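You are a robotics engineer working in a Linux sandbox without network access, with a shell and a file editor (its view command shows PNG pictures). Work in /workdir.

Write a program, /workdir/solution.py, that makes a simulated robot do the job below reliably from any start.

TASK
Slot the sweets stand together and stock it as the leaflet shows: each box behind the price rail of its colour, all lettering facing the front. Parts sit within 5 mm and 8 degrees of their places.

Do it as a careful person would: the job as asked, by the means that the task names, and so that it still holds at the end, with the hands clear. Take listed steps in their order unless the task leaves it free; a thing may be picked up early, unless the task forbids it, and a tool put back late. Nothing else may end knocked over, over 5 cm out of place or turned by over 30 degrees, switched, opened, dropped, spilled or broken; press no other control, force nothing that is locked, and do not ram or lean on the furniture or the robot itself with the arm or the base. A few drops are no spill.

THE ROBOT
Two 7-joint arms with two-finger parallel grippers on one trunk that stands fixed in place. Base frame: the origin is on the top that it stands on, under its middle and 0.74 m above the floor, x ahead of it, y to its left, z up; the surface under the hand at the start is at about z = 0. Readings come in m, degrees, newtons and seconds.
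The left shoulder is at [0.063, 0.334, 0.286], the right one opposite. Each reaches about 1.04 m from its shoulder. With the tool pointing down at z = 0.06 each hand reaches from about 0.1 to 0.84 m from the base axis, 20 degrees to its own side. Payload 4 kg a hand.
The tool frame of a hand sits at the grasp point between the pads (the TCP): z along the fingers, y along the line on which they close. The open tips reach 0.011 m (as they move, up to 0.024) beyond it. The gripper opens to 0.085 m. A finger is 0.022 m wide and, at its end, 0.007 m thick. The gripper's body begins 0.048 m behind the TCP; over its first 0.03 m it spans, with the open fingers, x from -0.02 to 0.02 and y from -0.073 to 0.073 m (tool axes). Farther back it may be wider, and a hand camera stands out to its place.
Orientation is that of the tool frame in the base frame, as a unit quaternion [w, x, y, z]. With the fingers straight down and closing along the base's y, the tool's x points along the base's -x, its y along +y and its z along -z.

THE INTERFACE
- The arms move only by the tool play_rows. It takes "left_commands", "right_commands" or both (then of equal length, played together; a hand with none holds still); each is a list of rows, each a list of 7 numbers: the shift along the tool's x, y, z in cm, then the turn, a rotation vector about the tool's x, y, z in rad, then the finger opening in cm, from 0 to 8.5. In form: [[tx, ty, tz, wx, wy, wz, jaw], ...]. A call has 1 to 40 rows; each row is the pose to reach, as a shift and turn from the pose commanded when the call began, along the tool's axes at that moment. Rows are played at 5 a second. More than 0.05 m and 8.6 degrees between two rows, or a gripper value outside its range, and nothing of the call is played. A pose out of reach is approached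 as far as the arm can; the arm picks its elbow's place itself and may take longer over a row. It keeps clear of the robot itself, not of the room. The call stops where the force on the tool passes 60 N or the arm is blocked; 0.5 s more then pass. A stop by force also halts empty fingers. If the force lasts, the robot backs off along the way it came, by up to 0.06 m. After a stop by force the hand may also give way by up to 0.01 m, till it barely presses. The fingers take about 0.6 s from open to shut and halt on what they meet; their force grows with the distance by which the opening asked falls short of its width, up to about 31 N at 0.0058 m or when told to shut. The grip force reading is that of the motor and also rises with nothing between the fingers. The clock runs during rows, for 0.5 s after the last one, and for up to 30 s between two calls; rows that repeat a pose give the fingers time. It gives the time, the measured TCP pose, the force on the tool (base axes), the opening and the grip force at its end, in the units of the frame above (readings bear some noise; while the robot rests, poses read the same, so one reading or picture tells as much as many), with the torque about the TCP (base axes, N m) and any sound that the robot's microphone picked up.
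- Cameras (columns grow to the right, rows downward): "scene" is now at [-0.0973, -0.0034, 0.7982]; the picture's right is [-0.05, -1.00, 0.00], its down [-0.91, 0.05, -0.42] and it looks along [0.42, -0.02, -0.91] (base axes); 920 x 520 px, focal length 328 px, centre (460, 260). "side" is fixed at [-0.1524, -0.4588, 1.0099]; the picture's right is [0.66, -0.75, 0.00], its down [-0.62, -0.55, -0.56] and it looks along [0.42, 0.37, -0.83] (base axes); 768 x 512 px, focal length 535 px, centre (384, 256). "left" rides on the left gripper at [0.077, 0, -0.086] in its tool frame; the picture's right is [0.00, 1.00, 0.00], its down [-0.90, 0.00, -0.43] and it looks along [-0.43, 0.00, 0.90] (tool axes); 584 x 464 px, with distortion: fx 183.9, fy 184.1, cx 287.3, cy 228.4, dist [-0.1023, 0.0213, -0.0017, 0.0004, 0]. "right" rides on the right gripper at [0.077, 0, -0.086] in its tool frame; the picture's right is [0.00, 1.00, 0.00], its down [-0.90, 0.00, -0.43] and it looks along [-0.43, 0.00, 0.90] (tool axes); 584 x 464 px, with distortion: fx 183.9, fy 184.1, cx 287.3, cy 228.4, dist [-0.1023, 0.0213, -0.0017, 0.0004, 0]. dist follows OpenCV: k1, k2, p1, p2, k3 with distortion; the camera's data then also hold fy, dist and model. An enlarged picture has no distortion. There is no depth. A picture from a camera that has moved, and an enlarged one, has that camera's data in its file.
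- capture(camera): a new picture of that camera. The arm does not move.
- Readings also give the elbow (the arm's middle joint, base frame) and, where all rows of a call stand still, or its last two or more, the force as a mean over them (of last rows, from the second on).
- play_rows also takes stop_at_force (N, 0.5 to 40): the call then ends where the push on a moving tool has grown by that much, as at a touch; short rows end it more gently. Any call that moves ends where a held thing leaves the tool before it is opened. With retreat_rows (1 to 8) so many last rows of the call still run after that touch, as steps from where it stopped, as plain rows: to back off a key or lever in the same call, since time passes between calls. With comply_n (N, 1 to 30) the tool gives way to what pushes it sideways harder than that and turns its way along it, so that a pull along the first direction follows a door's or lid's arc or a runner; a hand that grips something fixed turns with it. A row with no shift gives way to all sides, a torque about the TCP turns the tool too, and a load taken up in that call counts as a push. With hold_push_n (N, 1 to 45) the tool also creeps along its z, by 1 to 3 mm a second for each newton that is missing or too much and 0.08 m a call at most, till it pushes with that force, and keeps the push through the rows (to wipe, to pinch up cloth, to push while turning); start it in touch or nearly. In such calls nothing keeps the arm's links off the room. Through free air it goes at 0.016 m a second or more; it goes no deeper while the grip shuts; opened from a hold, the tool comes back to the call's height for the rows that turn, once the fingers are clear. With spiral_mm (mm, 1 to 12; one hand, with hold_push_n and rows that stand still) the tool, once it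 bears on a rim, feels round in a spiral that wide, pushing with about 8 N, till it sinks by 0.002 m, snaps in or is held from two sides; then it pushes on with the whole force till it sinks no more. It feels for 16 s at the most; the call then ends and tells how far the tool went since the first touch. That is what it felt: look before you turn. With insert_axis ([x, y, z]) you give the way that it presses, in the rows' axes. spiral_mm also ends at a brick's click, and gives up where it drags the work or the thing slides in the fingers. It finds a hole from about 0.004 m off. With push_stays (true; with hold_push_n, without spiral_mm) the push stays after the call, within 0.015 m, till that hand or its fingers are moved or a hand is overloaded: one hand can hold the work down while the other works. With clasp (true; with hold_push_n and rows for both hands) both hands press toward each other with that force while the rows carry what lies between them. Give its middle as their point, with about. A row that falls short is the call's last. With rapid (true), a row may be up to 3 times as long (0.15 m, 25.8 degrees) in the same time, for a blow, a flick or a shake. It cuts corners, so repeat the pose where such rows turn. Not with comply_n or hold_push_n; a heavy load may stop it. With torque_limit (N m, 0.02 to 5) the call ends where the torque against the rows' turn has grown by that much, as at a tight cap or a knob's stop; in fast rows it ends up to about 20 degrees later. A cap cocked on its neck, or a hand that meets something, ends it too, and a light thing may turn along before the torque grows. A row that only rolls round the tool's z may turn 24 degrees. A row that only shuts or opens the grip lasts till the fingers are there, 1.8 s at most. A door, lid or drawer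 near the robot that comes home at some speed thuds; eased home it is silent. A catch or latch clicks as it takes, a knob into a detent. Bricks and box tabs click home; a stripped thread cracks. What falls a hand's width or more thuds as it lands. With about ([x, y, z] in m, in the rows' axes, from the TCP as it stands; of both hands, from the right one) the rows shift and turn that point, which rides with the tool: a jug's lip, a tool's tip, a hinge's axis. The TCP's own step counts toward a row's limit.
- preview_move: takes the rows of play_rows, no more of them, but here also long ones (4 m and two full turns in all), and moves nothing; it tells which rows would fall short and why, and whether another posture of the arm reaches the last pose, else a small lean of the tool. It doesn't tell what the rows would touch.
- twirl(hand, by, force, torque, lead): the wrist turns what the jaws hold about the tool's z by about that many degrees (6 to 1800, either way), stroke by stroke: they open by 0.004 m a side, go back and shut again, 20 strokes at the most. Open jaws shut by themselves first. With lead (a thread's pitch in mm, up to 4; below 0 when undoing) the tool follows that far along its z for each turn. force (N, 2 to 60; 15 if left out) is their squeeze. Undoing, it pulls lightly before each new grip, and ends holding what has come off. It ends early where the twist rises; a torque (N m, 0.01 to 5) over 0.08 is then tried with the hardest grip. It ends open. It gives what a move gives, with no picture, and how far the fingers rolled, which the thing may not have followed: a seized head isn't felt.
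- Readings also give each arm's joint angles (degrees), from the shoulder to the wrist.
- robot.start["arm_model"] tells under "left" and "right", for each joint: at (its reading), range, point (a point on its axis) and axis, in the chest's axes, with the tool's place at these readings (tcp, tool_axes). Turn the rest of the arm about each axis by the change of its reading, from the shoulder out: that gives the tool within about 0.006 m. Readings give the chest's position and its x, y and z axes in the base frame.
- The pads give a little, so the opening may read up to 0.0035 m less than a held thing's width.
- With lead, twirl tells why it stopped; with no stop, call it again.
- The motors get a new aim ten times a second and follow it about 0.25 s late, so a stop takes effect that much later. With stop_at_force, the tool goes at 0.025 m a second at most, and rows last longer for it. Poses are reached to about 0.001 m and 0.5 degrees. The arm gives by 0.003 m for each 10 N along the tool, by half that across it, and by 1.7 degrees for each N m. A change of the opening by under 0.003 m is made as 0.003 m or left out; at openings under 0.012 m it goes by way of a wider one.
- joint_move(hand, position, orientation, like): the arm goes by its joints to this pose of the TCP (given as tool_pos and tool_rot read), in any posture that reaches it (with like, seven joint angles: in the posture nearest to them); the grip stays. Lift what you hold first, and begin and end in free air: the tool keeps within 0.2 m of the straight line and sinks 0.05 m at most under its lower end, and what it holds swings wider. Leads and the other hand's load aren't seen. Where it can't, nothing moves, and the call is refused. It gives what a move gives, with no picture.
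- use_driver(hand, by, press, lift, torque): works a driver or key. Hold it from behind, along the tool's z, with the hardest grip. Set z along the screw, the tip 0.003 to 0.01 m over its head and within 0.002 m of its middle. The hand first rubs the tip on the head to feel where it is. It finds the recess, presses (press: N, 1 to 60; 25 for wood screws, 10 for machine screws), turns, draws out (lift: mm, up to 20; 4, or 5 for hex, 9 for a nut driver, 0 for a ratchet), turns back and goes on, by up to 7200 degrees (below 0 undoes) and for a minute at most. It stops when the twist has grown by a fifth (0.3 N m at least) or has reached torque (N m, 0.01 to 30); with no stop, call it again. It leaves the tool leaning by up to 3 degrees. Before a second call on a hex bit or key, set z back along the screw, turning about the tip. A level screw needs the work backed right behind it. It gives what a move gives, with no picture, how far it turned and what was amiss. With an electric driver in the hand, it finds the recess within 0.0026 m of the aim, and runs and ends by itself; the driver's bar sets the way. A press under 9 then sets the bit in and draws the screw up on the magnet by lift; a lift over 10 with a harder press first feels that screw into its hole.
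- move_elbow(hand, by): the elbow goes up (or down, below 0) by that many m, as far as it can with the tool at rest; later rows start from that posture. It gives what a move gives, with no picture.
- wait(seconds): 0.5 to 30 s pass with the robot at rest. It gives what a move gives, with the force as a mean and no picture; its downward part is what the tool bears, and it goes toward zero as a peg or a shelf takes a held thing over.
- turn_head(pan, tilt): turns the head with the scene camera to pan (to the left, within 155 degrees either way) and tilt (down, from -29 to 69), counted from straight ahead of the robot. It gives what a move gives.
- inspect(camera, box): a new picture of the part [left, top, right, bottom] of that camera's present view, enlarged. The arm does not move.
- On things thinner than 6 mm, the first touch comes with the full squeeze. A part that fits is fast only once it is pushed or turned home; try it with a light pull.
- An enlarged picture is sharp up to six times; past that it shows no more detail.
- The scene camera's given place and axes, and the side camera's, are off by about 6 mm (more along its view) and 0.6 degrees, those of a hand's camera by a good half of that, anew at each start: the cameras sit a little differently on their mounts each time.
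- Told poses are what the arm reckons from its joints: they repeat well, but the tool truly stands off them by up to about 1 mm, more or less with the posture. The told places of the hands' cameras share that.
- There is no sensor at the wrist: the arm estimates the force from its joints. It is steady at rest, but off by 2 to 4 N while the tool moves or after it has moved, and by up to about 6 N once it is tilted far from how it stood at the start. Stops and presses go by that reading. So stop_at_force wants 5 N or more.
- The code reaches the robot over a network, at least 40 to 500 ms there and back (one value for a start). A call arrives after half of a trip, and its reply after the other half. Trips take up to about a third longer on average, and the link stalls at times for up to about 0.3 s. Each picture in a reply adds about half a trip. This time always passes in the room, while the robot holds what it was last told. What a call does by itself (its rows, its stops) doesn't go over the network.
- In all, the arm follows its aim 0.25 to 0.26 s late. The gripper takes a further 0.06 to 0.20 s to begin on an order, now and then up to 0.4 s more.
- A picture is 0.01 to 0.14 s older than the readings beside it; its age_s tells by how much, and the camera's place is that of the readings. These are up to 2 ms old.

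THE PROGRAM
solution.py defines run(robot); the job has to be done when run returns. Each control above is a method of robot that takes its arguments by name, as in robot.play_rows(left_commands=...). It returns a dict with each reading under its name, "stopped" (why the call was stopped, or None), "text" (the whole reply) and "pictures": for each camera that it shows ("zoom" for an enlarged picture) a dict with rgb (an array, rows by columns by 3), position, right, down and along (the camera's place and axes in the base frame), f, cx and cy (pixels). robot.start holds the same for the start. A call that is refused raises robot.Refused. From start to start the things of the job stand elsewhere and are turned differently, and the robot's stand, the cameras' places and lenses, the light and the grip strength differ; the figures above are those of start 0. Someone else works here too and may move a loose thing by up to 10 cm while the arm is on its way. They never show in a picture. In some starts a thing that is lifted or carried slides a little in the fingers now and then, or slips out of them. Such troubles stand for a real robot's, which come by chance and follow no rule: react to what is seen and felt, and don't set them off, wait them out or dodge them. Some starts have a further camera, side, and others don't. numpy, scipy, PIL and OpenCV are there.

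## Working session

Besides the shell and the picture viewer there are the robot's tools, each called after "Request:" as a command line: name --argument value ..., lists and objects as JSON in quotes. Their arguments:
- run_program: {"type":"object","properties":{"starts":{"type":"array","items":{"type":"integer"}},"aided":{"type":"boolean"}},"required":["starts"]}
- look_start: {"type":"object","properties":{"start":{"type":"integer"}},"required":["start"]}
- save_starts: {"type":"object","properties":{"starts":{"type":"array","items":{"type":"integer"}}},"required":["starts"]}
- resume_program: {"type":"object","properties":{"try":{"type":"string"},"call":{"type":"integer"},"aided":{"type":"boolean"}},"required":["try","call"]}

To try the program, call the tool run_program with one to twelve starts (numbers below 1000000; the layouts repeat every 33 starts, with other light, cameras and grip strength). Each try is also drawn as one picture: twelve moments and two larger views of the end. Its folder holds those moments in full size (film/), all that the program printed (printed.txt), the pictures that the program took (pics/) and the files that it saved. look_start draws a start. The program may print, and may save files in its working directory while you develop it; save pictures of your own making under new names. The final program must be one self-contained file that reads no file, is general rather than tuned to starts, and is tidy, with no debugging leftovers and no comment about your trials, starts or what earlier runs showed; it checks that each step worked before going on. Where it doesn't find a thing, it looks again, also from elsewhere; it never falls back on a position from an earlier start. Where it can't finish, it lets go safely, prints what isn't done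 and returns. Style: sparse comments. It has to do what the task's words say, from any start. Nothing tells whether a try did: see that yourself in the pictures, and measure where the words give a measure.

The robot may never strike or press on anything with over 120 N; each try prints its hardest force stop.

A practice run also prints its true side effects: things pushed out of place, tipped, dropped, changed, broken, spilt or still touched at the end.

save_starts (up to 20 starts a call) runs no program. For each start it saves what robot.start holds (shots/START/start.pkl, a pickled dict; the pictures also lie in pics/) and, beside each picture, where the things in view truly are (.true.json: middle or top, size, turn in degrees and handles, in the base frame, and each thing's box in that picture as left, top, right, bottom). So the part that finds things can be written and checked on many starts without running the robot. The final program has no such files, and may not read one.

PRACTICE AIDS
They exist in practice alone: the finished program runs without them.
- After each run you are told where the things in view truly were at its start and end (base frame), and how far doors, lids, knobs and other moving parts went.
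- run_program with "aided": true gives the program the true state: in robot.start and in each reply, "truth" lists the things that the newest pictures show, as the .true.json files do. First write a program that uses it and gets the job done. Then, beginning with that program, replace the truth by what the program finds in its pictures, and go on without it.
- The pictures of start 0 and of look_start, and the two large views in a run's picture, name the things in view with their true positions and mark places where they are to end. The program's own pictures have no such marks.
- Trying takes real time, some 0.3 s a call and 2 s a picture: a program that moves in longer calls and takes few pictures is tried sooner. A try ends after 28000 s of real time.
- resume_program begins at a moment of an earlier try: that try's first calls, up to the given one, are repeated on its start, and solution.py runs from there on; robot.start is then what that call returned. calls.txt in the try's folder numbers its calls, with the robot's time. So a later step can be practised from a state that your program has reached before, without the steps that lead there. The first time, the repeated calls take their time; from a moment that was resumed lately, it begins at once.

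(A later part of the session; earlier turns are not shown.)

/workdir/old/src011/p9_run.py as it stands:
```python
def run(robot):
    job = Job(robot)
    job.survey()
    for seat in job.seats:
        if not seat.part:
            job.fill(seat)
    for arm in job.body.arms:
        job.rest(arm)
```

```bash
cd /workdir && head -c 29000 src/p5_job.py
```

```text
# ---------------------------------------------------------------- the job

RACK_TOP, RACK_PITCH = 16., 44.
RACK = Solid.of((-155, 101, -126, 126, 0, RACK_TOP))
RACK_LEVEL = Solid.of((-2000, 2000, -2000, 2000, 0, RACK_TOP))
KIT = [('header', 'yellow', 1), *[('rail', c, 1) for c in ROW_COLOURS], ('side', 'tan', 2), ('shelf', 'white', 3),
       *[('box', c, 3) for c in ROW_COLOURS]]
# Likely errors along and about a part's axes: where it lies, in the fingers, and on its seat.
LYING = {'side': (6, 5, 1, 1.5, .4, 2), 'shelf': (5, 6, 5, 3, 8, 2.5), 'header': (5, 8, 1, .4, 2, 2),
         'rail': (6, 10, 1, .4, 3, 2.5), 'box': (8, 8, .8, .3, .3, 8), 'fallen': (6, 6, .6, .3, .3, 3)}
PLAY = {'side': (.5, .4, 0, 1, 0, .15), 'shelf': (.5, .8, 0, 0, 0, .25), 'header': (.6, .8, 0, 0, 1.5, .3),
        'rail': (.4, .5, 0, 0, 3, .25), 'box': (.8, .8, 0, 0, 0, 1.5)}
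# The things behind the work: where to look for each, from the base, and how far round.
PROPS = {'carton': (flat(210, -360, 0, 0), (40, 40, 0, 0, 0, 8)), 'leaflet': (shift(115, 355) @ turn(Y, 25), (85, 60, 0, 0, 3, 12))}
# Places to look at, from the base.
HAUNTS = ((-150, 330), (-150, -330), (-230, 0), (-340, 440), (-340, -440), (60, 330), (60, -330), (190, 0))


def hand_eye(told, seen, rough):
    """The camera's offset and the base's pose that best explain the views of the base, and the worst misfit."""
    def errors(v):
        base = rough @ twist(v[6:])
        rows = [untwist(inv(base) @ A @ twist(v[:6]) @ B) / (.4, .4, .5, .1, .1, .08) for A, B in zip(told, seen)]
        return np.r_[np.ravel(rows), v[:6] / (4, 4, 4, .5, .5, .5), base[2, 3] / .5, base[2, :2] / .001]

    v = np.zeros(12)
    for _ in range(4):
        e = errors(v)
        J = np.array([errors(v + d) - e for d in 1e-3 * np.eye(12)]).T / 1e-3
        v -= np.linalg.lstsq(J, e, rcond=None)[0]
    return twist(v[:6]), rough @ twist(v[6:]), abs(errors(v)[:-9]).max()


class Seat:
    """A place in the stand: it rests on supports, and the part enters it by depth."""

    def __init__(self, name, kind, colour, supports, spot, depth):
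        self.name, self.kind, self.colour = name, kind, colour
        self.supports, self.spot, self.depth = supports, np.array(spot, float), depth
        self.part = None

    def goal(self):
        frames = [s.part.T for s in self.supports]
        if len(frames) == 1:
            return frames[0] @ shift(*self.spot)
        left, right = (apply(T, self.spot + (0, 0, self.depth)) for T in frames)
        y = unit(left - right)
        x = unit(np.cross(y, Z))
        return pose((left + right) / 2, np.array([x, y, np.cross(x, y)]).T) @ shift(z=-self.depth)

    def goals(self):
        leans = (0, 2.5, 4, 5) if self.kind == 'rail' else (0,)
        return [(self.goal() @ turn(Z, a), leans) for a in ((0, 180) if self.kind == 'box' else (0,))]

    def nearest(self, T):
        return min((goal for goal, _ in self.goals()), key=lambda goal: apart(goal, T)[1])

    def error(self, T):
        return untwist(inv(self.nearest(T)) @ T)

    def holds(self, T):
        error = self.error(T)
        return abs(error[:3]).max() < 3.5 and abs(error[3:]).max() < 7

    def takes(self, part):
        return (part.kind, part.colour) == (self.kind, self.colour)

    def ready(self):
        return not self.part and all(s.part for s in self.supports)

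    def spare(self):
        """By how much two supports stand too far apart."""
        if len(self.supports) == 1:
            return 0.
        left, right = (apply(s.part.T, self.spot + (0, 0, self.depth)) for s in self.supports)
        return norm(left - right) - 2 * SIDE_Y


def leaflet(base):
    """The seats in the order of the leaflet's steps."""
    foot = Seat('base', 'base', 'yellow', [], (0, 0, 0), 0)
    foot.part = base
    sides = [Seat(f'{name} side', 'side', 'tan', [foot], (0, y, BASE_TOP - SLOT_DEPTH), SLOT_DEPTH)
             for name, y in zip(HANDS, (SIDE_Y, -SIDE_Y))]
    shelves = [Seat(f'{name} shelf', 'shelf', 'white', sides, (x, 0, z), TAB_HEIGHT)
               for name, x, z in zip(('lowest', 'middle', 'top'), STEP_X, STEP_Z)]
    header = Seat('header', 'header', 'yellow', sides, (POST_X, 0, HEADER_FOOT), 15.)
    rows = list(zip(ROW_COLOURS, shelves))[::-1]
    rails = [Seat(f'{colour} rail', 'rail', colour, [shelf], (GROOVE_X, 0, SHELF_TOP - GROOVE_DEPTH), GROOVE_DEPTH)
             for colour, shelf in rows]
    boxes = [Seat(f'{name} {colour} box', 'box', colour, [shelf], (POCKET_X, y, SHELF_TOP - POCKET_DEPTH), POCKET_DEPTH)
             for colour, shelf in rows for name, y in (('left', POCKET_PITCH), ('middle', 0), ('right', -POCKET_PITCH))]
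    return sides + shelves + [header] + rails + boxes


def patch(centre, x, y, z=(0, 60)):
    return np.array(list(itertools.product((-x, 0, x), (-y, 0, y), z))) + (*centre[:2], 0)


class Bench:
    """What is known of the things on the table, and the means to get about and to look for them."""

    def __init__(self, robot):
        self.body = Body(robot)
        self.base = self.rack = None
        self.parts, self.props, self.seats = [], [], []
        self.clutter = np.zeros((0, 3))
        self.vacated, self.last_seen = [], {}
        self.backdrop, self.right_limit = Solid.of(), -np.inf

    # ------------------------------------------------------------ what is known

    def stand(self):
        return [self.base] + [p for p in self.parts if p.seat]

    def steady(self):
        return [p for p in self.stand() if p.kind in ('base', 'shelf')]

    def level(self):
        """Sets right what cannot change: the base lies flat and each part rests on its supports."""
        fix = flat(*self.base.T[:2, 3], 0, heading(self.base.T)) @ inv(self.base.T)
        errors = {seat: seat.error(seat.part.T) for seat in self.seats if seat.part}
        for part in self.stand():
            part.T = fix @ part.T
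        for seat, error in errors.items():
            seat.part.T = seat.nearest(seat.part.T) @ twist(error * np.greater(PLAY[seat.kind], 0))

    def outlines(self, views, parts):
        return [Outline(view, part, self.scenery(part)) for view in views for part in parts]

    def loose(self):
        held = [arm.held for arm in self.body.arms]
        return [p for p in self.parts if not p.seat and p not in held]

    def lose(self, part):
        note('  lost', part, np.round(part.centre()))  #D
        self.parts.remove(part)
        self.last_seen[part.kind, part.colour] = part.T
        if part.seat:
            part.seat.part = None

    def lacking(self):
        return [(kind, colour) for kind, colour, count in KIT
                for _ in range(count - sum((p.kind, p.colour) == (kind, colour) for p in self.parts))]

    def scenery(self, *without):
        solids = [p.solid() for p in [self.base] + self.parts + self.props if p not in without]
        if self.rack is not None:
            solids.append(RACK.at(self.rack))
        return Solid.join(solids)

    def fence(self):
        """Behind the work stand the leaflet, a carton and the wall: room that the arms keep out of."""
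        x, y = self.base.T[:2, 3]

        def behind(kind, least, gap):
            return max([x + least] + [p.solid().corners()[:, 0].max() + gap for p in self.loose() if p.kind == kind])
        zones = {'leaflet': Solid.of((0, 150, 130, 640, 0, 320)).at(shift(behind('shelf', 50, 28), y, 0) @ turn(Y, 18)),
                 'carton': Solid.of((behind('side', 125, 56), x + 370, y - 520, y - 240, 0, 135)),
                 'wall': Solid.of((x + 350, x + 500, y - 900, y + 900, 0, 1200))}
        zones.update({p.kind: p.solid().grown(4) for p in self.props})
        self.backdrop = Solid.join(zones.values())
        self.right_limit = min(y - 625, -440)

    def room(self, arm, *without, other=None):
        mate = self.body.other(arm)
        q = mate.q if other is None else other
        T = mate.kin.forward(q)[0]
        solids = [MAST_PLATE, self.backdrop, hand_solid(mate.width).at(T)]
        if mate.held:
            solids.append(mate.held.shape.solid.at(T @ mate.grip))
        if self.base:
            solids.append(self.scenery(arm.held, mate.held, *without))
        return Room(Solid.join(solids), np.vstack([MAST, mate.kin.spheres(q)[0]]), self.clutter, self.right_limit)

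    # ------------------------------------------------------------ getting about

    def go(self, arm, q):
        body, room = self.body, self.room(arm)
        for _ in range(4):
            if abs(arm.q - q).max() < 22 and sum(apart(arm.T, arm.kin.forward(q)[0][0])) < 4:
                return
            rise, postures, sink = route(arm, room, q)
            if rise and not body.move(arm, shift(z=rise) @ arm.aim, 30):
                raise Setback('the way up is blocked')
            rows, fit = glide(arm, room, postures)
            note('route', arm.name, rise, len(postures), sink, np.round(q), 'rows %d' % len(rows) if fit else 'joints')  #D
            try:
                while postures and not fit:
                    body.swing(arm, postures[0])
                    postures.pop(0)
            except Refusal:
                rows = glide(arm, room, postures)[0]
                body.play(arm, rows[:len(rows) // 2 + 2])
                continue
            if fit and not body.play(arm, rows) or sink and not body.move(arm, shift(z=-sink) @ arm.aim, 25):
                raise Setback(f'the way of the {arm.name} arm is blocked')
            return
        raise Setback(f'the {arm.name} arm does not get there')

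    def rest(self, arm, lean=25):
        self.go(arm, arm.rest(lean))

    def rest_both(self):
        for arm in sorted(self.body.arms, key=lambda a: -a.T[2, 3]):
            self.rest(arm)

    def viewpoint(self, arm, P, distance, aside=0., roll=None, leans=(.15, .45, .8, -.3, -.7)):
        """A posture from which the arm's camera shows the points P."""
        target, room = P.mean(0), self.room(arm)
        out = unit((target - arm.kin.points[1]) * (1, 1, 0))
        hand, options = hand_solid(arm.width), []
        for i, lean in enumerate(leans):
            z = unit(lean * out + aside * np.cross(Z, out) - Z)
            x = unit(np.cross(np.cross(z, out), z))
            for a in range(0, 360, 30):
                T = pose(target - distance * z, np.array([x, np.cross(z, x), z]).T) @ turn(Z, a) @ shift(-60, 0, 86)
                eye = (T @ self.body.mounts[arm.name])[:3, 3]
                for q in arm.kin.postures(T)[:3]:
                    if arm.kin.margin(q)[0] > 10 and sweep_gaps(arm, room, q[None]).min() > 28:
                        blocked = np.mean(spheres_hide(np.vstack([room.spheres, arm.kin.spheres(q)[0]]), eye, P)
                                          | hand.at(T).hides(eye, P))
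                        wish = travel(arm.q, q) + (0 if roll is None else abs(q[6] - roll) / 15)
                        options.append((i + 12 * blocked + abs(q[2]) / 40 + wish, q))
            if options and min(o[0] for o in options) < i + 5:
                break
        if not options:
            raise Setback(f'the {arm.name} hand has no view of that place')
        return min(options, key=lambda o: o[0])[1]

    def peer(self, arm, P, distance, **wishes):
        self.rest(self.body.other(arm))
        self.go(arm, self.viewpoint(arm, P, distance, **wishes))
        return self.body.look(arm.name, P)

    def encircle(self, P, distance, count=3):
        """Views of the points from several sides, by the nearer hand as far as it gets there."""
        views = []
        for arm in sorted(self.body.arms, key=lambda arm: norm(arm.kin.points[1] - P.mean(0))):
            for wishes in ({'aside': .6}, {'aside': -.6}, {'leans': (.8, -.7, .3, 0)}):
                with suppress(Setback):
                    views.append(self.peer(arm, P, distance, **wishes))
                if len(views) == count:
                    return views
        return views

    # ------------------------------------------------------------ finding things

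    def find_base(self):
        body = self.body
        for name in ('scene', *HANDS):
            view = body.look(name, patch((380, 0), 260, 480))
            found = detect(view, 'base', 'yellow', (50, 800, -600, 600), Solid.of(), None, 2)
            keep('base', view, [r[0] for r in found], found)  #D
            for part, share, amount in sorted(found, key=lambda r: -r[2]):
                if share > .5 and amount > 70:
                    return part
        raise Setback('the base is not in sight')

    def fit(self, views, parts, freedom, spread, enough=.75, blurs=(2., 1.2, .7), reaches=(2., 1.2, .8)):
        """Refines a freedom; where the parts then agree poorly, searches the spread for something better."""
        refine(self.outlines(views, parts), [freedom], reaches)
        result = agreement(self.outlines(views, parts))
        if result[0] < enough:
            poses, v = [member.T for member in freedom.members], freedom.v.copy()
            search(self.outlines(views, parts), freedom, spread, blurs)
            found, freedom.v = freedom.v, np.zeros(6)
            refine(self.outlines(views, parts), [freedom], reaches)
            freedom.v += found
            better = agreement(self.outlines(views, parts))
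            if better[0] > result[0] + .05 and better[1] > 12:
                return better
            for member, T in zip(freedom.members, poses):
                member.T = T
            freedom.v = v
        return result

    def register(self, view, spread):
        """Corrects a view's pose by the stand."""
        parts, before = self.steady(), self.base.T
        result = self.fit([view], parts, Freedom(parts, spread, before), spread)
        back = before @ inv(self.base.T)
        for member in parts + [view]:
            member.T = back @ member.T
        return result

    def anchor(self, view):
        """Follows the stand in a view from the head, which stays put; tells whether the stand is found."""
        self.level()
        before, eye = self.base.T, view.T
        share, amount = self.register(view, (4, 4, 3, .2, .2, .5))
        for reach in (15, 40, 110, 110, 110):
            if share < .55:
                view.T = eye
                spread = (reach, reach, 0, 0, 0, 5 + reach / 4)
                blurs = (2 + reach / 20, 1.5 + reach / 40, 2, 1)
                self.fit([view], self.steady(), Freedom(self.stand(), spread, self.base.T), spread, .55, blurs)
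                share, amount = self.register(view, (3, 3, 3, .2, .2, .5))
        found = share > .55 and amount > 30
        T = eye @ inv(view.T) @ self.base.T
        T = flat(*T[:2, 3], 0, heading(T))
        moved, turned = apart(before, T)
        note('  anchor', np.round((share, amount, moved, turned), 2))  #D
        fix = (T if found and (moved > 2.5 or turned > .6) else before) @ inv(self.base.T)
        for member in self.stand() + [view]:
            member.T = fix @ member.T
        return found

    def calibrate(self, arm):
        """Finds how the hand's camera sits, from three views of the base that agree."""
        stations = ((.3, 85), (0, 0), (-.3, -85))[::int(np.sign(arm.q[6] or 1))]
        told, seen, rough = [], [], self.base.T
        for aside, roll in stations + stations[::-1][1:] + stations[1:] + stations[:2]:
            x, y = rough[:2, 3]
            view = self.peer(arm, apply(rough, patch((0, 0), 135, 145, (0, BASE_TOP))), 310, aside=aside, roll=roll)
            for base, share, amount in detect(view, 'base', 'yellow', (x - 250, x + 250, y - 250, y + 250),
                                              Solid.of(), None, 1):
                keep('calibration', view, [base], (share, amount))  #D
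                if share > .62 and amount > 80:
                    told, seen, rough = told[-2:] + [view.told], seen[-2:] + [inv(view.T) @ base.T], base.T
            if len(seen) == 3:
                offset, T, misfit = hand_eye(told, seen, rough)
                note('calibration', arm.name, untwist(offset), untwist(T), round(misfit, 1))  #D
                if misfit < 4:
                    self.body.cameras[arm.name].offset, self.base.T = offset, T
                    return
        raise Setback(f'the {arm.name} camera does not show the base well')

    def sightings(self, view, kind, colour, count):
        x, y = self.base.T[:2, 3]
        known = [self.base] + self.parts
        scenery = Solid.join([p.solid() for p in known] + [RACK_LEVEL] * (kind in ('header', 'rail', 'side')))
        if kind == 'side':
            slots = () if self.rack is None else (self.rack @ shift(RACK_PITCH * i, 0, 6) for i in (1, 2))
            return [settle(kind, colour, T @ turn(Z, a), view, scenery) for T in slots for a in (-90, 90)]
        ignored = Solid.join(p.solid() for p in known if p.colour == colour or (p.kind, colour) == ('header', 'red'))
        return detect(view, kind, colour, (-160, x + 150, y - 640, y + 640), scenery, ignored, count + 1)

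    def take_stock(self, views):
        """Adds the parts that the views show and that are not known yet; tells which kinds are still lacking."""
        had = len(self.parts)  #D
        for kind, colour, _ in KIT:
            count = self.lacking().count((kind, colour))
            found = [(amount * share ** 2 * min(view.scale(part.centre()), 1.2), part)
                     for view in (views if count else ())
                     for part, share, amount in self.sightings(view, kind, colour, count)
                     if share > .5 and amount > .12 * len(part.shape.points)]
            for merit, part in sorted(found, key=lambda r: -r[0]):
                if count and part.solid().gap(Solid.join(p.solid() for p in [self.base] + self.parts)) > -3.:
                    self.parts.append(part)
                    note('found', part, np.round(untwist(part.T), 1), round(merit))  #D
                    count -= 1
                    if kind == 'header' and self.rack is None:
                        self.rack = flat(*part.T[:2, 3], 0, heading(part.T))
        for v in views * (len(self.parts) != had or bool(self.lacking())): keep('stock', v, self.parts, self.lacking(), self)  #D
        return self.lacking()

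    def find_props(self, views):
        """Measures the things behind the work, where the views show them better than earlier ones."""
        for kind, (place, spread) in PROPS.items():
            known = [p for p in self.props if p.kind == kind]
            prop, others = Part(kind, 'white', self.base.T @ place), self.scenery(*known)
            for scale, blurs in ((1, (8, 5, 3, 2)), (.12, (2, 1.2, .7))):
                freedom = Freedom([prop], np.multiply(spread, scale ** np.repeat((1, .6), 3)), pose(prop.T[:3, 3]))
                outlines = [Outline(view, prop, others) for view in views]
                search(outlines, freedom, freedom.sigma, blurs)
                refine(outlines, [freedom])
            share, prop.amount = agreement(outlines)
            note('prop', kind, untwist(inv(self.base.T) @ prop.T), round(share, 2), round(prop.amount))  #D
            if share > .45 and prop.amount > max([30] + [p.amount for p in known]):
                self.props = [p for p in self.props if p not in known] + [prop]
        self.fence()

    def stand_view(self, top=120):
        return self.body.look('scene', apply(self.base.T, np.vstack([patch((0, 0), 150, 160, (0, 120)),
                                                                     patch((POST_X, 0), 0, 120, [top])])))

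    def scene_views(self):
        self.rest_both()
        x, y = self.base.T[:2, 3]
        return [self.body.look('scene', patch((x - 150, y + side * 260), 300, 400)) for side in (1, -1)]

    def calibrate_head(self):
        self.rest_both()
        view = self.stand_view()
        for _ in range(3):
            share, amount = self.register(view, (14, 14, 14, .6, .6, 1.5))
            note('scene', share, amount, untwist(inv(view.told) @ view.T))  #D
            if share > .6:
                self.body.cameras['scene'].offset = inv(view.told) @ view.T
                return
        raise Setback('the head camera does not show the base well')

    def survey(self):
        body = self.body
        self.parts, self.props, self.rack = [], [], None
        self.rest_both()
        body.face_table()
        self.base = self.find_base()
        self.fence()
        views = []
        for arm, side in zip(body.arms, (1, -1)):
            self.calibrate(arm)
            x, y = self.base.T[:2, 3]
            views.append(self.peer(arm, patch((x - 150, y + side * 330), 200, 260), 450))
        self.level()
        self.calibrate_head()
        overview = self.scene_views() + views
        self.take_stock(overview)
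        for offset in HAUNTS:
            if self.lacking():
                self.take_stock(self.encircle(patch(self.base.T[:2, 3] + offset, 230, 230), 440, 1))
        self.rest_both()
        self.find_props([body.look('scene', patch(self.base.T[:2, 3] + (200, 50), 120, 560, (0, 250)))] + overview)
        self.clutter = np.vstack([self.timber(view) for view in views])
        self.seats = leaflet(self.base)

    def track(self, part, view):
        before = part.T
        share, amount = locate(part, view, self.scenery(part), LYING['fallen' if part.fallen() else part.kind])
        note('  track', part, np.round((share, amount), 2), untwist(inv(before) @ part.T))  #D
        if share < .5:
            part.T = before
        return share >= .5

    def in_view(self, part, view):
        """The share of the part's edge points that the view should show."""
        return len(Outline(view, part, self.scenery(part)).points) / len(part.shape.points)

    def follow(self, views, parts):
        """Follows loose parts in the views, and forgets those that are gone."""
        for part in parts:
            shown = sorted((v for v in views if self.in_view(part, v) > .25), key=lambda v: -v.scale(part.centre()))
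            if shown and not any(self.track(part, view) for view in shown):
                self.lose(part)

    def timber(self, view):
        """Points of the wooden frame that the shelves lie on."""
        shelves = Solid.join(p.solid() for p in self.loose() if p.kind == 'shelf')
        if not len(shelves.c):
            return np.zeros((0, 3))
        (x0, y0, _), (x1, y1, _) = shelves.corners().min(0) - 40, shelves.corners().max(0) + 40
        wood = view.from_above(view.tone('tan') * view.open_mask(self.scenery()), 11, (x0, x1, y0, y1), 3.) > .22
        i, j = np.nonzero(cv2.morphologyEx(np.uint8(wood), cv2.MORPH_OPEN, np.ones((2, 2), np.uint8), anchor=(0, 0)))
        P = np.c_[x0 + 3. * i, y0 + 3. * j, np.full(len(i), 9.)]
        return P[shelves.distance(P).min(0) < 40]

    # ------------------------------------------------------------ finding a part that has gone astray

    def alike(self, colour):
        """The known things that show the colour."""
        solids = [p.solid() for p in [self.base] + self.parts + self.props if p.colour == colour or p in self.props
                  or (p.kind, colour) in (('header', 'red'), ('header', 'tan'), ('base', 'tan'))]
        if colour == 'red':
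            solids.append(Solid.of((-110, -100, -85, 85, BASE_TOP - 1, BASE_TOP)).at(self.base.T))
        if colour == 'tan' and self.rack is not None:
            solids.append(RACK.at(self.rack))
        return Solid.join(solids)

    def discover(self, kind, colour, views, P, likely, least):
        """The part that best explains what the views show round the points and that isn't known yet."""
        if len(views) < 2:
            return None
        area, scenery = np.c_[P.min(0), P.max(0)][:2].ravel(), self.scenery()
        alike = {c: self.alike(c) for c in [colour] + ['red'] * (kind == 'header')}
        traces = [Traces(view, alike, area, scenery) for view in views]
        clouds, found = lumps(traces, area, 3), []
        kindred = Solid.join(p.solid() for p in self.parts if p.kind == kind)
        for lump in [None] + clouds + 2 * clouds[:1]:
            starts = [likely] if lump is None else coverings(traces, SHAPES[kind], lump)
            part, share, amount = pick_out(kind, colour, views, starts, scenery, likely)
            note('  discover', kind, colour, np.round(part.centre()), round(share, 2), round(amount))  #D
            if share > least and amount > .2 * len(part.shape.points) and part.solid().gap(kindred) > -2.5:
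                found.append((part, share, amount))
                if share > .75 and amount > .45 * len(part.shape.points):
                    break
        best = max(found, key=merit, default=[None])[0]
        for v in views: keep('discover', v, [best] * bool(best), best and untwist(best.T), self)  #D
        return best

    def seek(self, kind, colour):
        """Looks for a part however it lies, first where it was last, and then measures it from close by."""
        last = self.last_seen.get((kind, colour), self.base.T)
        for spot in [apply(last, SHAPES[kind].centre)[:2], *(self.base.T[:2, 3] + HAUNTS)]:
            P = patch(spot, 270, 270)
            self.rest_both()
            views = [self.body.look('scene', P)] + self.encircle(P, 470, 2)
            self.find_props(views)
            part = self.discover(kind, colour, views, P, last, .48)
            if not part:
                self.follow(views, self.loose())
                part = self.discover(kind, colour, views, P, last, .48)
            if part:
                P = part.shape.solid.grown(35).at(part.T).corners()
                self.parts.append(part)
                close = self.encircle(P, 260)
                self.parts.remove(part)
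                part = self.discover(kind, colour, close, P, part.T, .6)
            if part:
                others, part.stray = self.loose(), True
                self.parts.append(part)
                self.follow(views + close, others)
                return part
        raise Setback(f'a {colour} {kind} is not to be found')

    def sits(self, part, views):
        """Whether the views show the part in its seat, with its lettering the right way round."""
        before, play = part.T, Freedom([part], np.add(PLAY[part.kind], (.6, .6, .6, .6, .6, .3)))
        share, amount = self.fit(views, [part], play, 2 * play.sigma + (0, 0, part.seat.depth, 2, 2, 0), .8)
        orient(part, views, self.scenery(part), part.T)
        note('  sits', part.seat.name, round(share, 2), round(amount), part.seat.error(part.T))  #D
        found, part.T = part.T, before
        return share > .45 and part.seat.holds(found)

    def find_stand(self):
        self.rest_both()
        view = self.stand_view(max(120, *(p.solid().corners()[:, 2].max() for p in self.stand())))
        if not self.anchor(view):
            raise Setback('the stand is not in sight')
        return view

    def audit(self):
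        """Checks the parts that lie uppermost in the stand, from close by where the head leaves a doubt."""
        view = self.find_stand()
        bearing = {s for seat in self.seats if seat.part for s in seat.supports}
        doubtful = [p for p in self.parts if p.seat and p.seat not in bearing and not self.sits(p, [view])]
        keep('audit', view, self.stand(), [str(p) for p in doubtful], self)  #D
        if doubtful:
            views = self.encircle(Solid.join(p.solid() for p in self.stand()).corners(), 330)
            for view in views:
                self.register(view, (4, 4, 4, .3, .3, .4))
            for part in doubtful:
                if not self.sits(part, views):
                    self.lose(part)
```

```bash
cd /workdir && tail -c +29001 src/p5_job.py; cat src/p9_run.py
```

```text
def run(robot):
    job = Job(robot)
    trouble = job.work()
    job.finish()
    if job.undone():
        print(f'Not done: {", ".join(job.undone())}.', f'Last trouble: {trouble}.' if trouble else '')
    else:
        print('The stand is assembled and stocked.')
```

```bash
cd /workdir && head -c 29000 src/p6_job.py
```

```text
# ---------------------------------------------------------------- the job

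# For each long part: the axis along which it lies, and how far from the middle its two ends enter.
ENDS = {'side': (X, 102.), 'rail': (Y, 85.), 'shelf': (Y, SIDE_Y), 'header': (Y, SIDE_Y), 'box': (Y, 20.)}
LEAD = 7.
DITHER = (0, 0, .8, -.8, 0, 1.5, -1.5, 0)
MEETING_SPOTS = ((350, 320), (420, 370), (330, 450), (500, 420))
FAULTS = (Setback, ValueError, ArithmeticError, IndexError, cv2.error)


class Job(Bench):
    def __init__(self, robot):
        super().__init__(robot)
        self.handled, self.banned = None, set()

    # ------------------------------------------------------------ choosing what to do

    def cheapest(self, parts, choice, onward):
        arms, other = self.body.arms, self.body.other
        tolls = {arm: 3. * (other(arm).T[2, 3] < 500) for arm in arms}
        for lean in (25, 55):
            plans = [best_plan(part, choice[part.kind], {a: self.room(a, part, other=other(a).rest(lean)) for a in arms},
                               tolls, onward, self.banned) for part in parts]
            if any(plans):
                plan = min(filter(None, plans), key=lambda p: p.cost)
                plan.rest = lean
                return plan
        return None

    def direct(self, parts, goals):
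        return self.cheapest(parts, GRASPS, lambda arm, room, grasp, picks: best_place(arm, room, goals, grasp, grasp.G, picks))

    def receptions(self, giver, part, G, held, seat, ways):
        """Grasps by which the other arm can take over a part held at G and bring it to the seat, cheapest first."""
        taker, found = self.body.other(giver), []
        room = self.room(taker, part, other=giver.rest())
        for grasp in GRASPS[part.kind]:
            if ways.get((taker, grasp), True) and (gap := hands_gap(part, G, held, grasp)) > 6:
                if (taker, grasp) not in ways:
                    ways[taker, grasp] = best_place(taker, room, seat.goals(), grasp, grasp.G, [(0, taker.rest())])
                if ways[taker, grasp]:
                    found.append((grasp.cost + (14 - gap) / 2 + ways[taker, grasp].cost, grasp))
            if len(found) > 7:
                break
        return sorted(found, key=lambda r: r[0])

    def relayed(self, part, seat):
        """A plan in which one hand takes the part anyhow and hands it to the other."""
        ways = {}

        def onward(arm, room, grasp, picks):
            found = self.receptions(arm, part, grasp.G, grasp, seat, ways)
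            return Way(found[0][0] + min(c for c, _ in picks), None, 0, arm.rest()) if found else None
        return self.cheapest([part], SPARE_GRASPS, onward)

    def free_spots(self, part, lie=np.eye(4), *shunned):
        """Poses on the table where the part would be clear of everything, the roomy ones first."""
        x, y = self.base.T[:2, 3]
        spots = [T for kind, T in self.vacated if kind == part.kind and T[2, 2] > .95]
        spots += sorted((flat(px, y + dy, 0, yaw) @ lie for px in np.arange(70, x + 61, 30) for dy in np.arange(-510, 511, 30)
                         for yaw in (0, 90)), key=lambda T: norm(T[:2, 3] - (250, 0)))
        others = Solid.join([self.scenery(part), self.backdrop, MAST_PLATE, Solid.of((x - 135, x + 125, y - 135, y + 135, 0, 200)),
                             *shunned])
        posts = np.vstack([MAST[:5]] + [arm.kin.spheres(arm.q)[0, :5] for arm in self.body.arms])
        frames = Solid.join(SHAPES[kind].solid.at(T) for kind, T in self.vacated if kind == 'shelf' and T[2, 3] > 8)
        taken = []
        for room, T in itertools.product((22, 8), spots):
            solid = part.shape.solid.at(T)
            low = solid.corners().min(0)
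            if low[0] > 2 * room and solid.gap(others) > room and solid.gap_to_spheres(posts) > 16 + 2 * room \
                    and all(apart(T, other)[0] > 50 for other in taken) \
                    and (low[2] > 2 or solid.distance(self.clutter).min(initial=99) > room + 3 and solid.gap(frames) > room - 12):
                taken.append(T)
                yield T

    def aside(self, part, seat=None, *shunned):
        """A plan that sets the part down on the table; with a seat, so that it can be taken from there to that."""
        lying = part.T
        for T in itertools.islice(self.free_spots(part, np.eye(4), *shunned), 8 * (part.kind in ('box', 'shelf'))):
            plan = self.direct([part], [(T @ turn(Z, a), (0,)) for a in ((0, 180) if T[2, 3] < 2 else (0,))])
            if plan:
                part.T = plan.way.goal
                onward = seat is None or self.direct([part], seat.goals())
                part.T = lying
                if onward:
                    return plan
        return None

    def plans(self, seat):
        """Ways toward filling the seat, the simplest first, each with the seat if it ends there."""
        way = SHAPES[seat.kind].solid.at([shift(z=h) @ seat.goal() for h in (0, 15, 30)])
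        fitting = [p for p in self.loose() if seat.takes(p)]
        blocking = [p for p in self.loose() if p.solid().gap(way) < 1][:1]
        groups = [blocking] if blocking else [[p for p in fitting if p.stray], [p for p in fitting if not p.stray]]
        for parts in groups:
            parts = [p for p in parts if p in fitting]
            yield self.direct(parts, seat.goals()), seat
            for part in parts:
                yield self.aside(part, seat), None
                yield self.relayed(part, seat), seat
        wanted = Solid.join(p.solid() for p in blocking or fitting)
        for part in blocking + [p for p in self.loose() if p not in fitting and p.solid().gap(wanted) < 38]:
            yield self.aside(part, None, wanted.grown(25)), None

    def plan(self):
        empty = [seat for seat in self.seats if not seat.part]
        due = [s for s in empty if s.kind == 'rail'] if empty[0].kind == 'rail' else empty[:1]
        for seat in due:
            for plan, end in self.plans(seat):
                if plan:
                    plan.seat = end
                    return plan
        any(self.drag(part, seat) for seat in due for part in self.loose() if part.stray and seat.takes(part))
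        raise Setback(f'there is no way to bring the {empty[0].name} to its place')

    def drag(self, part, seat):
        """Draws a part that offers no hold into the open, with the shut fingertips pressed on it."""
        body, lying = self.body, part.T
        rooms = {arm: self.room(arm, part, other=body.other(arm).rest()) for arm in body.arms}
        for move in escapes(part, rooms[body.arms[0]])[:40]:
            part.T = pose(move) @ lying
            useful = self.direct([part], seat.goals()) or self.relayed(part, seat)
            part.T = lying
            options = [(*way, arm) for arm in body.arms if useful for way in presses(arm, rooms[arm], part, move)]
            if options:
                _, q, T, arm = min(options, key=lambda o: o[0])
                note('drag', part, arm.name, move, np.round(untwist(T)))  #D
                self.rest(body.other(arm))
                body.set_jaw(arm, 0)
                self.go(arm, q)
                self.handled = part
                body.move(arm, shift(z=12) @ T)
                if not body.move(arm, shift(z=-5) @ T, 3, stop_at_force=5) and (arm.T - T)[2, 3] < 6:
                    body.move(arm, pose(move) @ arm.aim, 6, hold_push_n=7)
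                    note('  dragged', untwist(inv(T) @ arm.T), arm.force)  #D
                    part.T, arm.aim = pose(move) @ part.T, arm.T
                body.move(arm, shift(z=HOVER) @ arm.aim, 20)
                return True
        return False

    # ------------------------------------------------------------ taking a part

    def shown(self, name, P):
        """Those of the points that the robot doesn't hide from the camera."""
        hands, arms = self.body.blockers()
        eye = self.body.camera_pose(name)[:3, 3]
        seen = ~(hands.hides(eye, P) | spheres_hide(arms, eye, P))
        return P[seen] if seen.sum() > 3 else P

    def examine(self, arm, part, spot):
        """Measures a part under the hand, and its neighbours."""
        body = self.body
        near = [p for p in self.loose() if p is not part and p.solid().gap(part.solid(), 70.) < 70]
        view = body.look(arm.name, self.shown(arm.name, np.vstack([apply(part.T, part.shape.points), patch(spot, 70, 70)])))
        found = self.track(part, view)
        self.follow([view], near)
        keep('pick', view, [part] + near, None, self)  #D
        if not found:
            self.lose(part)
        if self.lacking():
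            raise Setback('a part is not where it was')

    def fetch(self):
        body = self.body
        for _ in range(8):
            plan = self.plan()
            arm, part, grasp = plan.arm, plan.part, plan.grasp
            note('plan', plan.seat.name if plan.seat else 'ASIDE %s' % untwist(plan.way.goal), arm.name, 'cost %.1f' % plan.cost, 'at', np.round(untwist(part.T)), 'G', np.round(grasp.G[:3, 3]), np.round(grasp.G[:3, 2], 2), np.round(grasp.G[:3, 0], 1), grasp.width, plan.opening, plan.way.lean, plan.rest, 'RELAY' * (plan.way.goal is None))  #D
            self.rest(body.other(arm), plan.rest)
            body.set_jaw(arm, plan.opening)
            self.go(arm, plan.pick)
            expected = part.T
            self.examine(arm, part, (part.T @ grasp.G)[:3, 3])
            moved, turned = apart(expected, part.T)
            if moved > 20 or turned > 15 or pick_gap(self.room(arm, part), part, grasp, plan.opening) < 1.5:
                continue
            if not body.reaches(arm, part.T @ grasp.G):
                note('  out of reach')  #D
                self.banned.add((arm, grasp))
                continue
            self.handled, lying, up = part, part.T, upward(part, grasp)
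            self.seize(arm, part, grasp, up)
            self.vacated.append((part.kind, lying))
            if not body.play(arm, [pose(h * up) @ arm.aim for h in (3, 9, 18, 32, 48, HOVER)]):
                raise Setback(f'the {part} does not come up')
            return plan
        raise Setback('there is no hold on the next part')

    def grip(self, arm, part, grasp):
        self.body.set_jaw(arm, grasp.width - 3.2 if part.kind == 'box' else 0)
        return -min(1.6 if part.kind == 'box' else 3.6, grasp.width / 2) < arm.width - grasp.width < 2

    def seize(self, arm, part, grasp, up):
        """Comes down on the part, against the direction up, and closes the fingers on it."""
        body, T, opening = self.body, part.T @ grasp.G, arm.jaw
        body.move(arm, pose(48 * up) @ T)
        there = any(body.move(arm, T, 5., stop_at_force=9) or (arm.T - T)[:3, 3] @ up < 3 for _ in range(2))
        if not there or not self.grip(arm, part, grasp):
            note('  missed', there, arm.width, untwist(inv(T) @ arm.T))  #D
            self.banned.add((arm, grasp))
            body.set_jaw(arm, opening)
            body.move(arm, pose(HOVER * up) @ T)
            raise Setback(f'the fingers did not get hold of the {part}')
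        note('  gripped', round(arm.width, 1), arm.force, untwist(inv(T) @ arm.T))  #D
        arm.held, arm.held_width, arm.grasp = part, arm.width, grasp
        arm.grip = twist(untwist(inv(arm.T) @ T) * (1, 0, 1, 0, 1, 0)) @ inv(grasp.G)

    def let_go(self, arm):
        """Opens a little first, so that a thin part that is flicked falls back upright."""
        body, grasp, part = self.body, arm.grasp, arm.held
        arm.held = None
        if part.kind == 'side':
            body.play(arm, [arm.aim] * 4, jaw=12.5)
        body.set_jaw(arm, grasp.release)
        body.play(arm, [shift(z=h) @ arm.aim for h in (6, 18, 38, HOVER)])

    def set_down(self, arm, way):
        part, T = arm.held, way.goal @ inv(arm.grip)
        self.go(arm, arm.kin.solve(shift(z=HOVER) @ T, way.posture)[0][0])
        self.body.move(arm, shift(z=25) @ T, 20)
        self.body.move(arm, shift(z=-2) @ T, 4, stop_at_force=7)
        self.let_go(arm)
        part.T = way.goal

    def put_away(self, arm):
        """Sets down what the hand holds, where such a part lay or else on the free table."""
        part = arm.held
        self.rest(self.body.other(arm))
        lie = turn(Y, 180) @ arm.grip
        lie = shift(z=-part.shape.solid.at(lie).corners()[:, 2].min()) @ lie
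        others = Solid.join(p.solid() for p in [self.base] + self.parts if p is not part)
        former = [T for kind, T in self.vacated[::-1] if kind == part.kind and part.shape.solid.at(T).gap(others) > 1]
        for least in (1., -4.):
            for T in itertools.chain(former, self.free_spots(part, lie)):
                goals = [(T @ flip, (0,)) for flip in part.shape.flips[:1 if part.kind == 'side' else 4]]
                way = best_place(arm, self.room(arm), goals, arm.grasp, inv(arm.grip), [(0, arm.q)], least)
                if way:
                    return self.set_down(arm, way)
        raise Setback(f'there is no place to put the {part} down')

    # ------------------------------------------------------------ passing a part from hand to hand

    def meet(self, giver, D):
        """Brings the hands together so that the free one stands back from the pose D of the giver's tool frame."""
        taker, options = self.body.other(giver), []
        room = self.room(giver, other=taker.rest())
        facing = aligning(unit(apply(D, WRIST) - WRIST), unit(taker.kin.points[1] - giver.kin.points[1]))
        for (toll, (x, z)), angle in itertools.product(enumerate(MEETING_SPOTS), range(0, 360, 30)):
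            A = shift(x, max(0, self.right_limit + 590), z) @ turn(Y, angle) @ facing @ pose(-D[:3, 3] / 2)
            for first, a in sorted(stances(giver, room, A, 0 * Z, giver.width), key=lambda s: s[0])[:1]:
                if sweep_gaps(giver, room, a[None]).min() > 28:
                    rest = self.room(taker, other=a)
                    options += [(toll + first + second + travel(giver.q, a) / 2, a, b)
                                for second, b in stances(taker, rest, A @ D, -2 * (A @ D)[:3, 2], taker.jaw)
                                if sweep_gaps(taker, rest, b[None]).min() > 10]
        if options:
            _, a, b = min(options, key=lambda o: o[0])
            note('  meet', len(options), round(_, 1), np.round(a), np.round(b))  #D
            self.rest(taker)
            self.go(giver, a)
            self.go(taker, b)
        return bool(options)

    def regard(self, giver):
        """Measures a held part with the cameras of both hands."""
        part = giver.held
        P = part.shape.solid.grown(22).at(part.T).corners()
        views = [self.body.look(arm.name, P) for arm in (giver, self.body.other(giver))]
        self.body.check_hold(giver)
        start, eye, results = part.T, views[0].T, []
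        for flip in part.shape.flips if part.kind == 'shelf' else [np.eye(4)]:
            part.T, views[0].T = start @ flip, eye
            play = Freedom([part], (3, .6, 3, 1.5, 4, 1), giver.T @ shift(z=20))
            self.fit(views, [part], play, (12, 2, 10, 3, 14, 2), .85, (1.5, .9, .5), (2., 1.2))
            mismatch = Freedom([views[0], part], (1.5, 1.5, 1.5, .3, .3, .3), giver.T)
            for reaches in ((2., 1.2), (1., .7)):
                refine(self.outlines(views, [part]), [play, mismatch], reaches)
            results.append((part.T, *agreement(self.outlines(views, [part])), views[0].T))
            note('  regard', play.v, mismatch.v, np.round([agreement(self.outlines([v], [part])) for v in views], 2).ravel())  #D
        part.T, share, _, views[0].T = max(results, key=merit)
        for v in views: keep('regard', v, [part], None, self)  #D
        if share < .4:
            raise Setback(f'the {part} is not in the hand as it should be')
        orient(part, views, self.scenery(part), part.T)
        giver.grip = inv(giver.T) @ part.T

    def hand_over(self, giver, seat):
        """Passes the part to the other hand, which takes it so that it can put it in the seat."""
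        body, taker, part, ways = self.body, self.body.other(giver), giver.held, {}
        if part.kind == 'rail' and any(self.meet(giver, shift(z=60) @ turn(axis, 180)) for axis in (X, Y)):
            self.regard(giver)
        for _ in range(3):
            self.rest(taker)
            for _, grasp in self.receptions(giver, part, inv(giver.grip), giver.grasp, seat, ways):
                body.set_jaw(taker, grasp.openings[0])
                if (taker, grasp) not in self.banned and self.meet(giver, giver.grip @ grasp.G):
                    break
            else:
                break
            note('  taking', np.round(grasp.G[:3, 3]), np.round(grasp.G[:3, 2], 2), np.round(grasp.G[:3, 0], 1), grasp.width)  #D
            expected = part.T @ grasp.G
            self.regard(giver)
            T = part.T @ grasp.G
            if max(apart(expected, T)) < 25 and hands_gap(part, inv(giver.grip), giver.grasp, grasp) > 3 \
                    and body.reaches(taker, T):
                self.seize(taker, part, grasp, -T[:3, 2])
                giver.held = None
                body.set_jaw(giver, giver.grasp.release)
                body.play(giver, [giver.aim @ shift(z=-h) for h in (6, 18, 38, HOVER, 90)])
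                self.rest(giver)
                return taker
        raise Setback(f'the {part} cannot be passed to the {taker.name} hand')

    # ------------------------------------------------------------ measuring at the stand

    def witness(self, arm, P, top):
        """A second view of the points, from the head or else from the other hand."""
        scenery = self.scenery(arm.held).grown(-1)
        hands, arms = self.body.blockers()

        def worth(name):
            T = self.body.camera_pose(name)
            inside = unit(apply(inv(T), P))[:, 2] > .65
            return np.mean(inside & ~Solid.join([hands, scenery]).hides(T[:3, 3], P) & ~spheres_hide(arms, T[:3, 3], P))
        view, mate = self.stand_view(top), self.body.other(arm).name
        views = [view] if self.anchor(view) else []
        if (not views or worth('scene') < .5 * worth(mate)) and worth(mate) > .15:
            view = self.body.look(mate, np.vstack([P, self.base.solid().corners()]))
            share, amount = self.register(view, (4, 4, 4, .3, .3, .4))
            note('  witness', mate, np.round((worth(mate), worth('scene'), share, amount), 2))  #D
            views += [view] * bool(share > .55 and amount > 30)
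        return views

    def sight(self, arm, seat, part):
        """Measures the part, held or let go, together with the stand; gives the share of its outline that is found."""
        self.level()
        own = apply(part.T, part.shape.points)
        around = apply(seat.goal(), part.shape.solid.grown(14).corners())
        near = np.vstack([apply(s.part.T, s.part.shape.points) for s in seat.supports])
        view = self.body.look(arm.name, self.shown(arm.name, np.vstack([own, around, near])))
        hidden = near[~view.shows(near, Solid.of())]
        subject = hidden if len(seat.supports) == 2 and arm.held and len(hidden) else own
        others = []
        for second in (part.kind != 'box', True):
            if second and not others:
                others = self.witness(arm, subject, own[:, 2].max() if part.kind == 'header' else 120)
            whole = Freedom(self.stand() + others + [part] * (not arm.held and not part.seat),
                            (2, 2, 1.5, .15, .15, .3), self.base.T)
            share = self.fit([view], self.steady(), whole, (4, 4, 2.5, .2, .2, .6), .7, (1.5, .8))[0]
            if share > .5 or others:
                break
        if share < .5 and not others:
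            raise Setback('the stand is not where it was')
        views = [view] + others
        freedoms = [whole] + [Freedom([v], (3, 3, 3, .2, .2, .2)) for v in others]
        firm = [p for p in self.stand() if p.kind in ('base', 'side', 'shelf') and p is not part]
        for p in firm[1:]:
            freedoms.append(Freedom([p], np.add(PLAY[p.kind], (0, 0, .15, .05, .05, 0))))
            if p.kind == 'side' and len(seat.supports) == 2:
                self.fit(views, [p], freedoms[-1], (0, 0, 0, 4.5, 0, 0), .8, (1.5, .9, .5), ())
                freedoms[-1].v[:] = 0
        if arm.held:
            play = Freedom([part], (3, .4, 3, .2, 2.5, .2), arm.T @ shift(z=12))
            self.fit(views, [part], play, (4, 1, 5, .4, 3, .4), .9, (1.5, .9, .5), (1.5, 1.))
            self.fit(views, [part], play, (14, 1, 24, .4, 14, .4), .7, (1.5, .9, .5), (1.5, 1.))
        else:
            play = Freedom([part], np.add(PLAY[part.kind], (.6, .6, .6, .6, .6, .3)))
            self.fit(views, [part], play, 2 * play.sigma + (0, 0, seat.depth, 2, 2, 0), .8, (1.5, .9, .5), (1.5, 1.))
        found = play.v.copy()  #D
        play.v *= .3
        for reaches in ((1.5, 1.), (.7, .5)):
            refine(self.outlines(views, firm + [part]), freedoms + [play], reaches)
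        if arm.held:
            arm.grip = inv(arm.T) @ part.T
        note('  sight whole', whole.v, 'play', play.v + .7 * found, 'leans', np.array([p.seat.error(p.T)[3] for p in firm if p.kind == 'side']), 'spare %.1f' % seat.spare(), 'error', seat.error(part.T))  #D
        for v in views: keep('sight', v, firm + [part], (*agreement(self.outlines([v], [part])), *agreement(self.outlines([v], firm))), self)  #D
        return agreement(self.outlines(views, [part]))[0]

    # ------------------------------------------------------------ putting a part in its place

    def align(self, arm, target, point):
        """Brings a point of the held part over its target by the arm's readings, coming from above each time."""
        for _ in range(3):
            off = apply(target, point) - apply(arm.held.T, point)
            note('    align', off)  #D
            if abs(off[1]) < .45 and abs(off[0]) < .8:
                return
            aim = pose(off * (.8, .8, 0)) @ arm.aim
            self.body.play(arm, [shift(z=h) @ aim for h in (2, 2, 1, 0)])

    def offer(self, arm, seat, lean, dither):
        """Lowers the part into its seat, one end ahead of the other; tells how high it has stayed."""
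        body, part = self.body, arm.held
        goal = seat.nearest(part.T)
        axis, half = ENDS[part.kind]
        on_tabs, hand = len(seat.supports) == 2, inv(arm.grip)
        axis = axis * (np.sign(hand[:3, 0 if on_tabs else 3] @ axis) or 1)
        across = np.cross(Z, axis)
        slope = 0 if part.kind == 'box' else np.degrees(LEAD / 2 / half)

        def at(height, slide=0., tilt=0., aside=0.):
            end = pose(half * axis)
            return (goal @ pose(slide * axis + aside * across + height * Z) @ turn(Y, -lean)
                    @ end @ turn(across, tilt) @ inv(end))
        first, second = (seat.spare() / 2, dither - seat.spare() / 2) if on_tabs else (-2., 1.) if slope else (0., 0.)
        entry = at(seat.depth + 3, first, slope)
        above = shift(z=max(0., (part.T - entry)[2, 3])) @ entry
        body.play(arm, body.line(arm.aim, above @ hand, 20) + body.line(above @ hand, shift(z=3) @ entry @ hand, 15)
                  + [shift(z=h) @ entry @ hand for h in (1.5, 0)])
        if on_tabs:
            self.align(arm, entry, half * axis)
        trim = pose((arm.aim - entry @ hand)[:3, 3] * (on_tabs, on_tabs, 0))
        heights = np.linspace(seat.depth + 2, seat.depth - LEAD / 2, 6 if on_tabs else 13)
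        sway = (0 if on_tabs else 1.) * np.exp(.5j * np.pi * np.arange(len(heights)))
        sway[-1] = 0
        body.play(arm, [trim @ at(h, first + s.real * (not slope), slope, s.imag + dither * (not on_tabs)) @ hand
                        for h, s in zip(heights, sway)])
        lag = (arm.T - arm.aim)[2, 3]
        note('    entered', seat.error(part.T), 'lag %.1f' % lag, arm.force)  #D
        if lag > 2 and arm.force[2] > 5:
            return seat.depth
        way = [at(heights[-1], second, slope)] * 2 + [at(heights[-1] - k * .3, second, slope * (1 - k / 5)) for k in range(1, 6)]
        way = (way if slope else []) + [at(h, 0) for h in np.arange(heights[-1] - 3, 0, -2.)] + [at(-.8)]
        if not body.play(arm, [trim @ T @ hand for T in way], stop_at_force=12) \
                and 2 < seat.error(part.T)[2] < seat.depth - 5:
            body.move(arm, trim @ at(-.8) @ hand, 1.5, stop_at_force=16)
        note('    pushed', seat.error(part.T), arm.force)  #D
        return seat.error(part.T)[2]

    def straighten(self, arm, seat, part, held_at):
        """Takes a leaning side between the fingers once more."""
        for _ in range(3):
            if abs(seat.error(part.T)[3]) < 1.2:
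                return
            self.body.set_jaw(arm, 36)
            self.body.move(arm, shift(z=2) @ held_at, 5, stop_at_force=8)
            self.grip(arm, part, arm.grasp)
            arm.held, arm.grip = part, inv(held_at) @ seat.goal()
            self.let_go(arm)
            part.T = seat.goal()
            self.sight(arm, seat, part)

    def deliver(self, arm, seat):
        """Brings the held part over its seat and measures it there; gives the arm that then holds it and the lean."""
        part = arm.held
        for _ in range(4):
            way = next(filter(None, (best_place(arm, self.room(arm), seat.goals(), arm.grasp, inv(arm.grip), [(0, arm.q)], least)
                                     for least in (2.5, .5))), None)
            if not way:
                arm = self.hand_over(arm, seat)
                continue
            hover = way.goal @ shift(-18 * (part.kind == 'shelf'), 0, HOVER) @ turn(Y, -way.lean) @ inv(arm.grip)
            self.go(arm, arm.kin.solve(hover, way.posture)[0][0])
            if self.sight(arm, seat, part) < .35:
                raise Setback(f'the {part} is not in the hand as it should be')
            goal = seat.nearest(way.goal)
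            moved, turned = apart(goal, way.goal)
            gap = place_gap(self.room(arm), goal @ turn(Y, -way.lean) @ inv(arm.grip), arm.grasp)
            note('  deliver', np.round((moved, turned, gap, way.lean), 1))  #D
            if moved < 15 and turned < 5 and gap > 0:
                return arm, way.lean
        raise Setback(f'the {part} does not get to its place')

    def place(self, arm, seat):
        body, part = self.body, arm.held
        arm, lean = self.deliver(arm, seat)
        for dither in DITHER:
            high = self.offer(arm, seat, lean, dither)
            if high < 2.2:
                break
            body.move(arm, shift(z=seat.depth + 16 - seat.error(part.T)[2]) @ arm.aim, 8)
            self.sight(arm, seat, part)
        else:
            raise Setback(f'the {seat.name} does not go in')
        held_at = arm.aim
        self.let_go(arm)
        part.T = seat.nearest(part.T)
        share = self.sight(arm, seat, part)
        if part.kind == 'side':
            self.straighten(arm, seat, part, held_at)
        note('PLACED', seat.name, seat.error(part.T), round(share, 2))  #D
        if share < .3 or not seat.holds(part.T):
            raise Setback(f'the {seat.name} does not sit in its place')
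        part.seat, seat.part = seat, part

    # ------------------------------------------------------------ the whole job

    def recover(self):
        """Frees the hands and finds out afresh how things stand."""
        body = self.body
        for arm in body.arms:
            if arm.held:
                self.put_away(arm)
            elif arm.grasp and arm.jaw < arm.grasp.width:
                body.set_jaw(arm, arm.grasp.release)
                body.move(arm, shift(z=raised(arm, self.room(arm, self.handled), arm.q)[:4][-1][0]) @ arm.aim, 25)
        if self.handled:
            self.lose(self.handled)
            self.handled = None
        self.find_stand()
        for _ in range(3):
            for kind, colour in self.lacking():
                part = self.seek(kind, colour)
                for seat in self.seats:
                    if seat.ready() and seat.takes(part) and seat.holds(part.T):
                        part.seat, seat.part = seat, part
            self.audit()
            if not self.lacking():
                return

    def advance(self):
        plan = self.fetch()
        if plan.seat:
            self.place(plan.arm, plan.seat)
        else:
            self.set_down(plan.arm, plan.way)
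        self.handled = None
        if plan.seat and plan.part.stray or not self.undone():
            self.audit()

    def undone(self):
        return [seat.name for seat in self.seats if not seat.part] if self.seats else ['whole stand']

    def work(self):
        """Fills seat after seat; gives up when many tries in a row bring it no further."""
        tries, fewest, trouble = 0, np.inf, None
        while tries < 10:
            try:
                if not self.seats:
                    self.survey()
                elif trouble or self.lacking():
                    self.recover()
              
```

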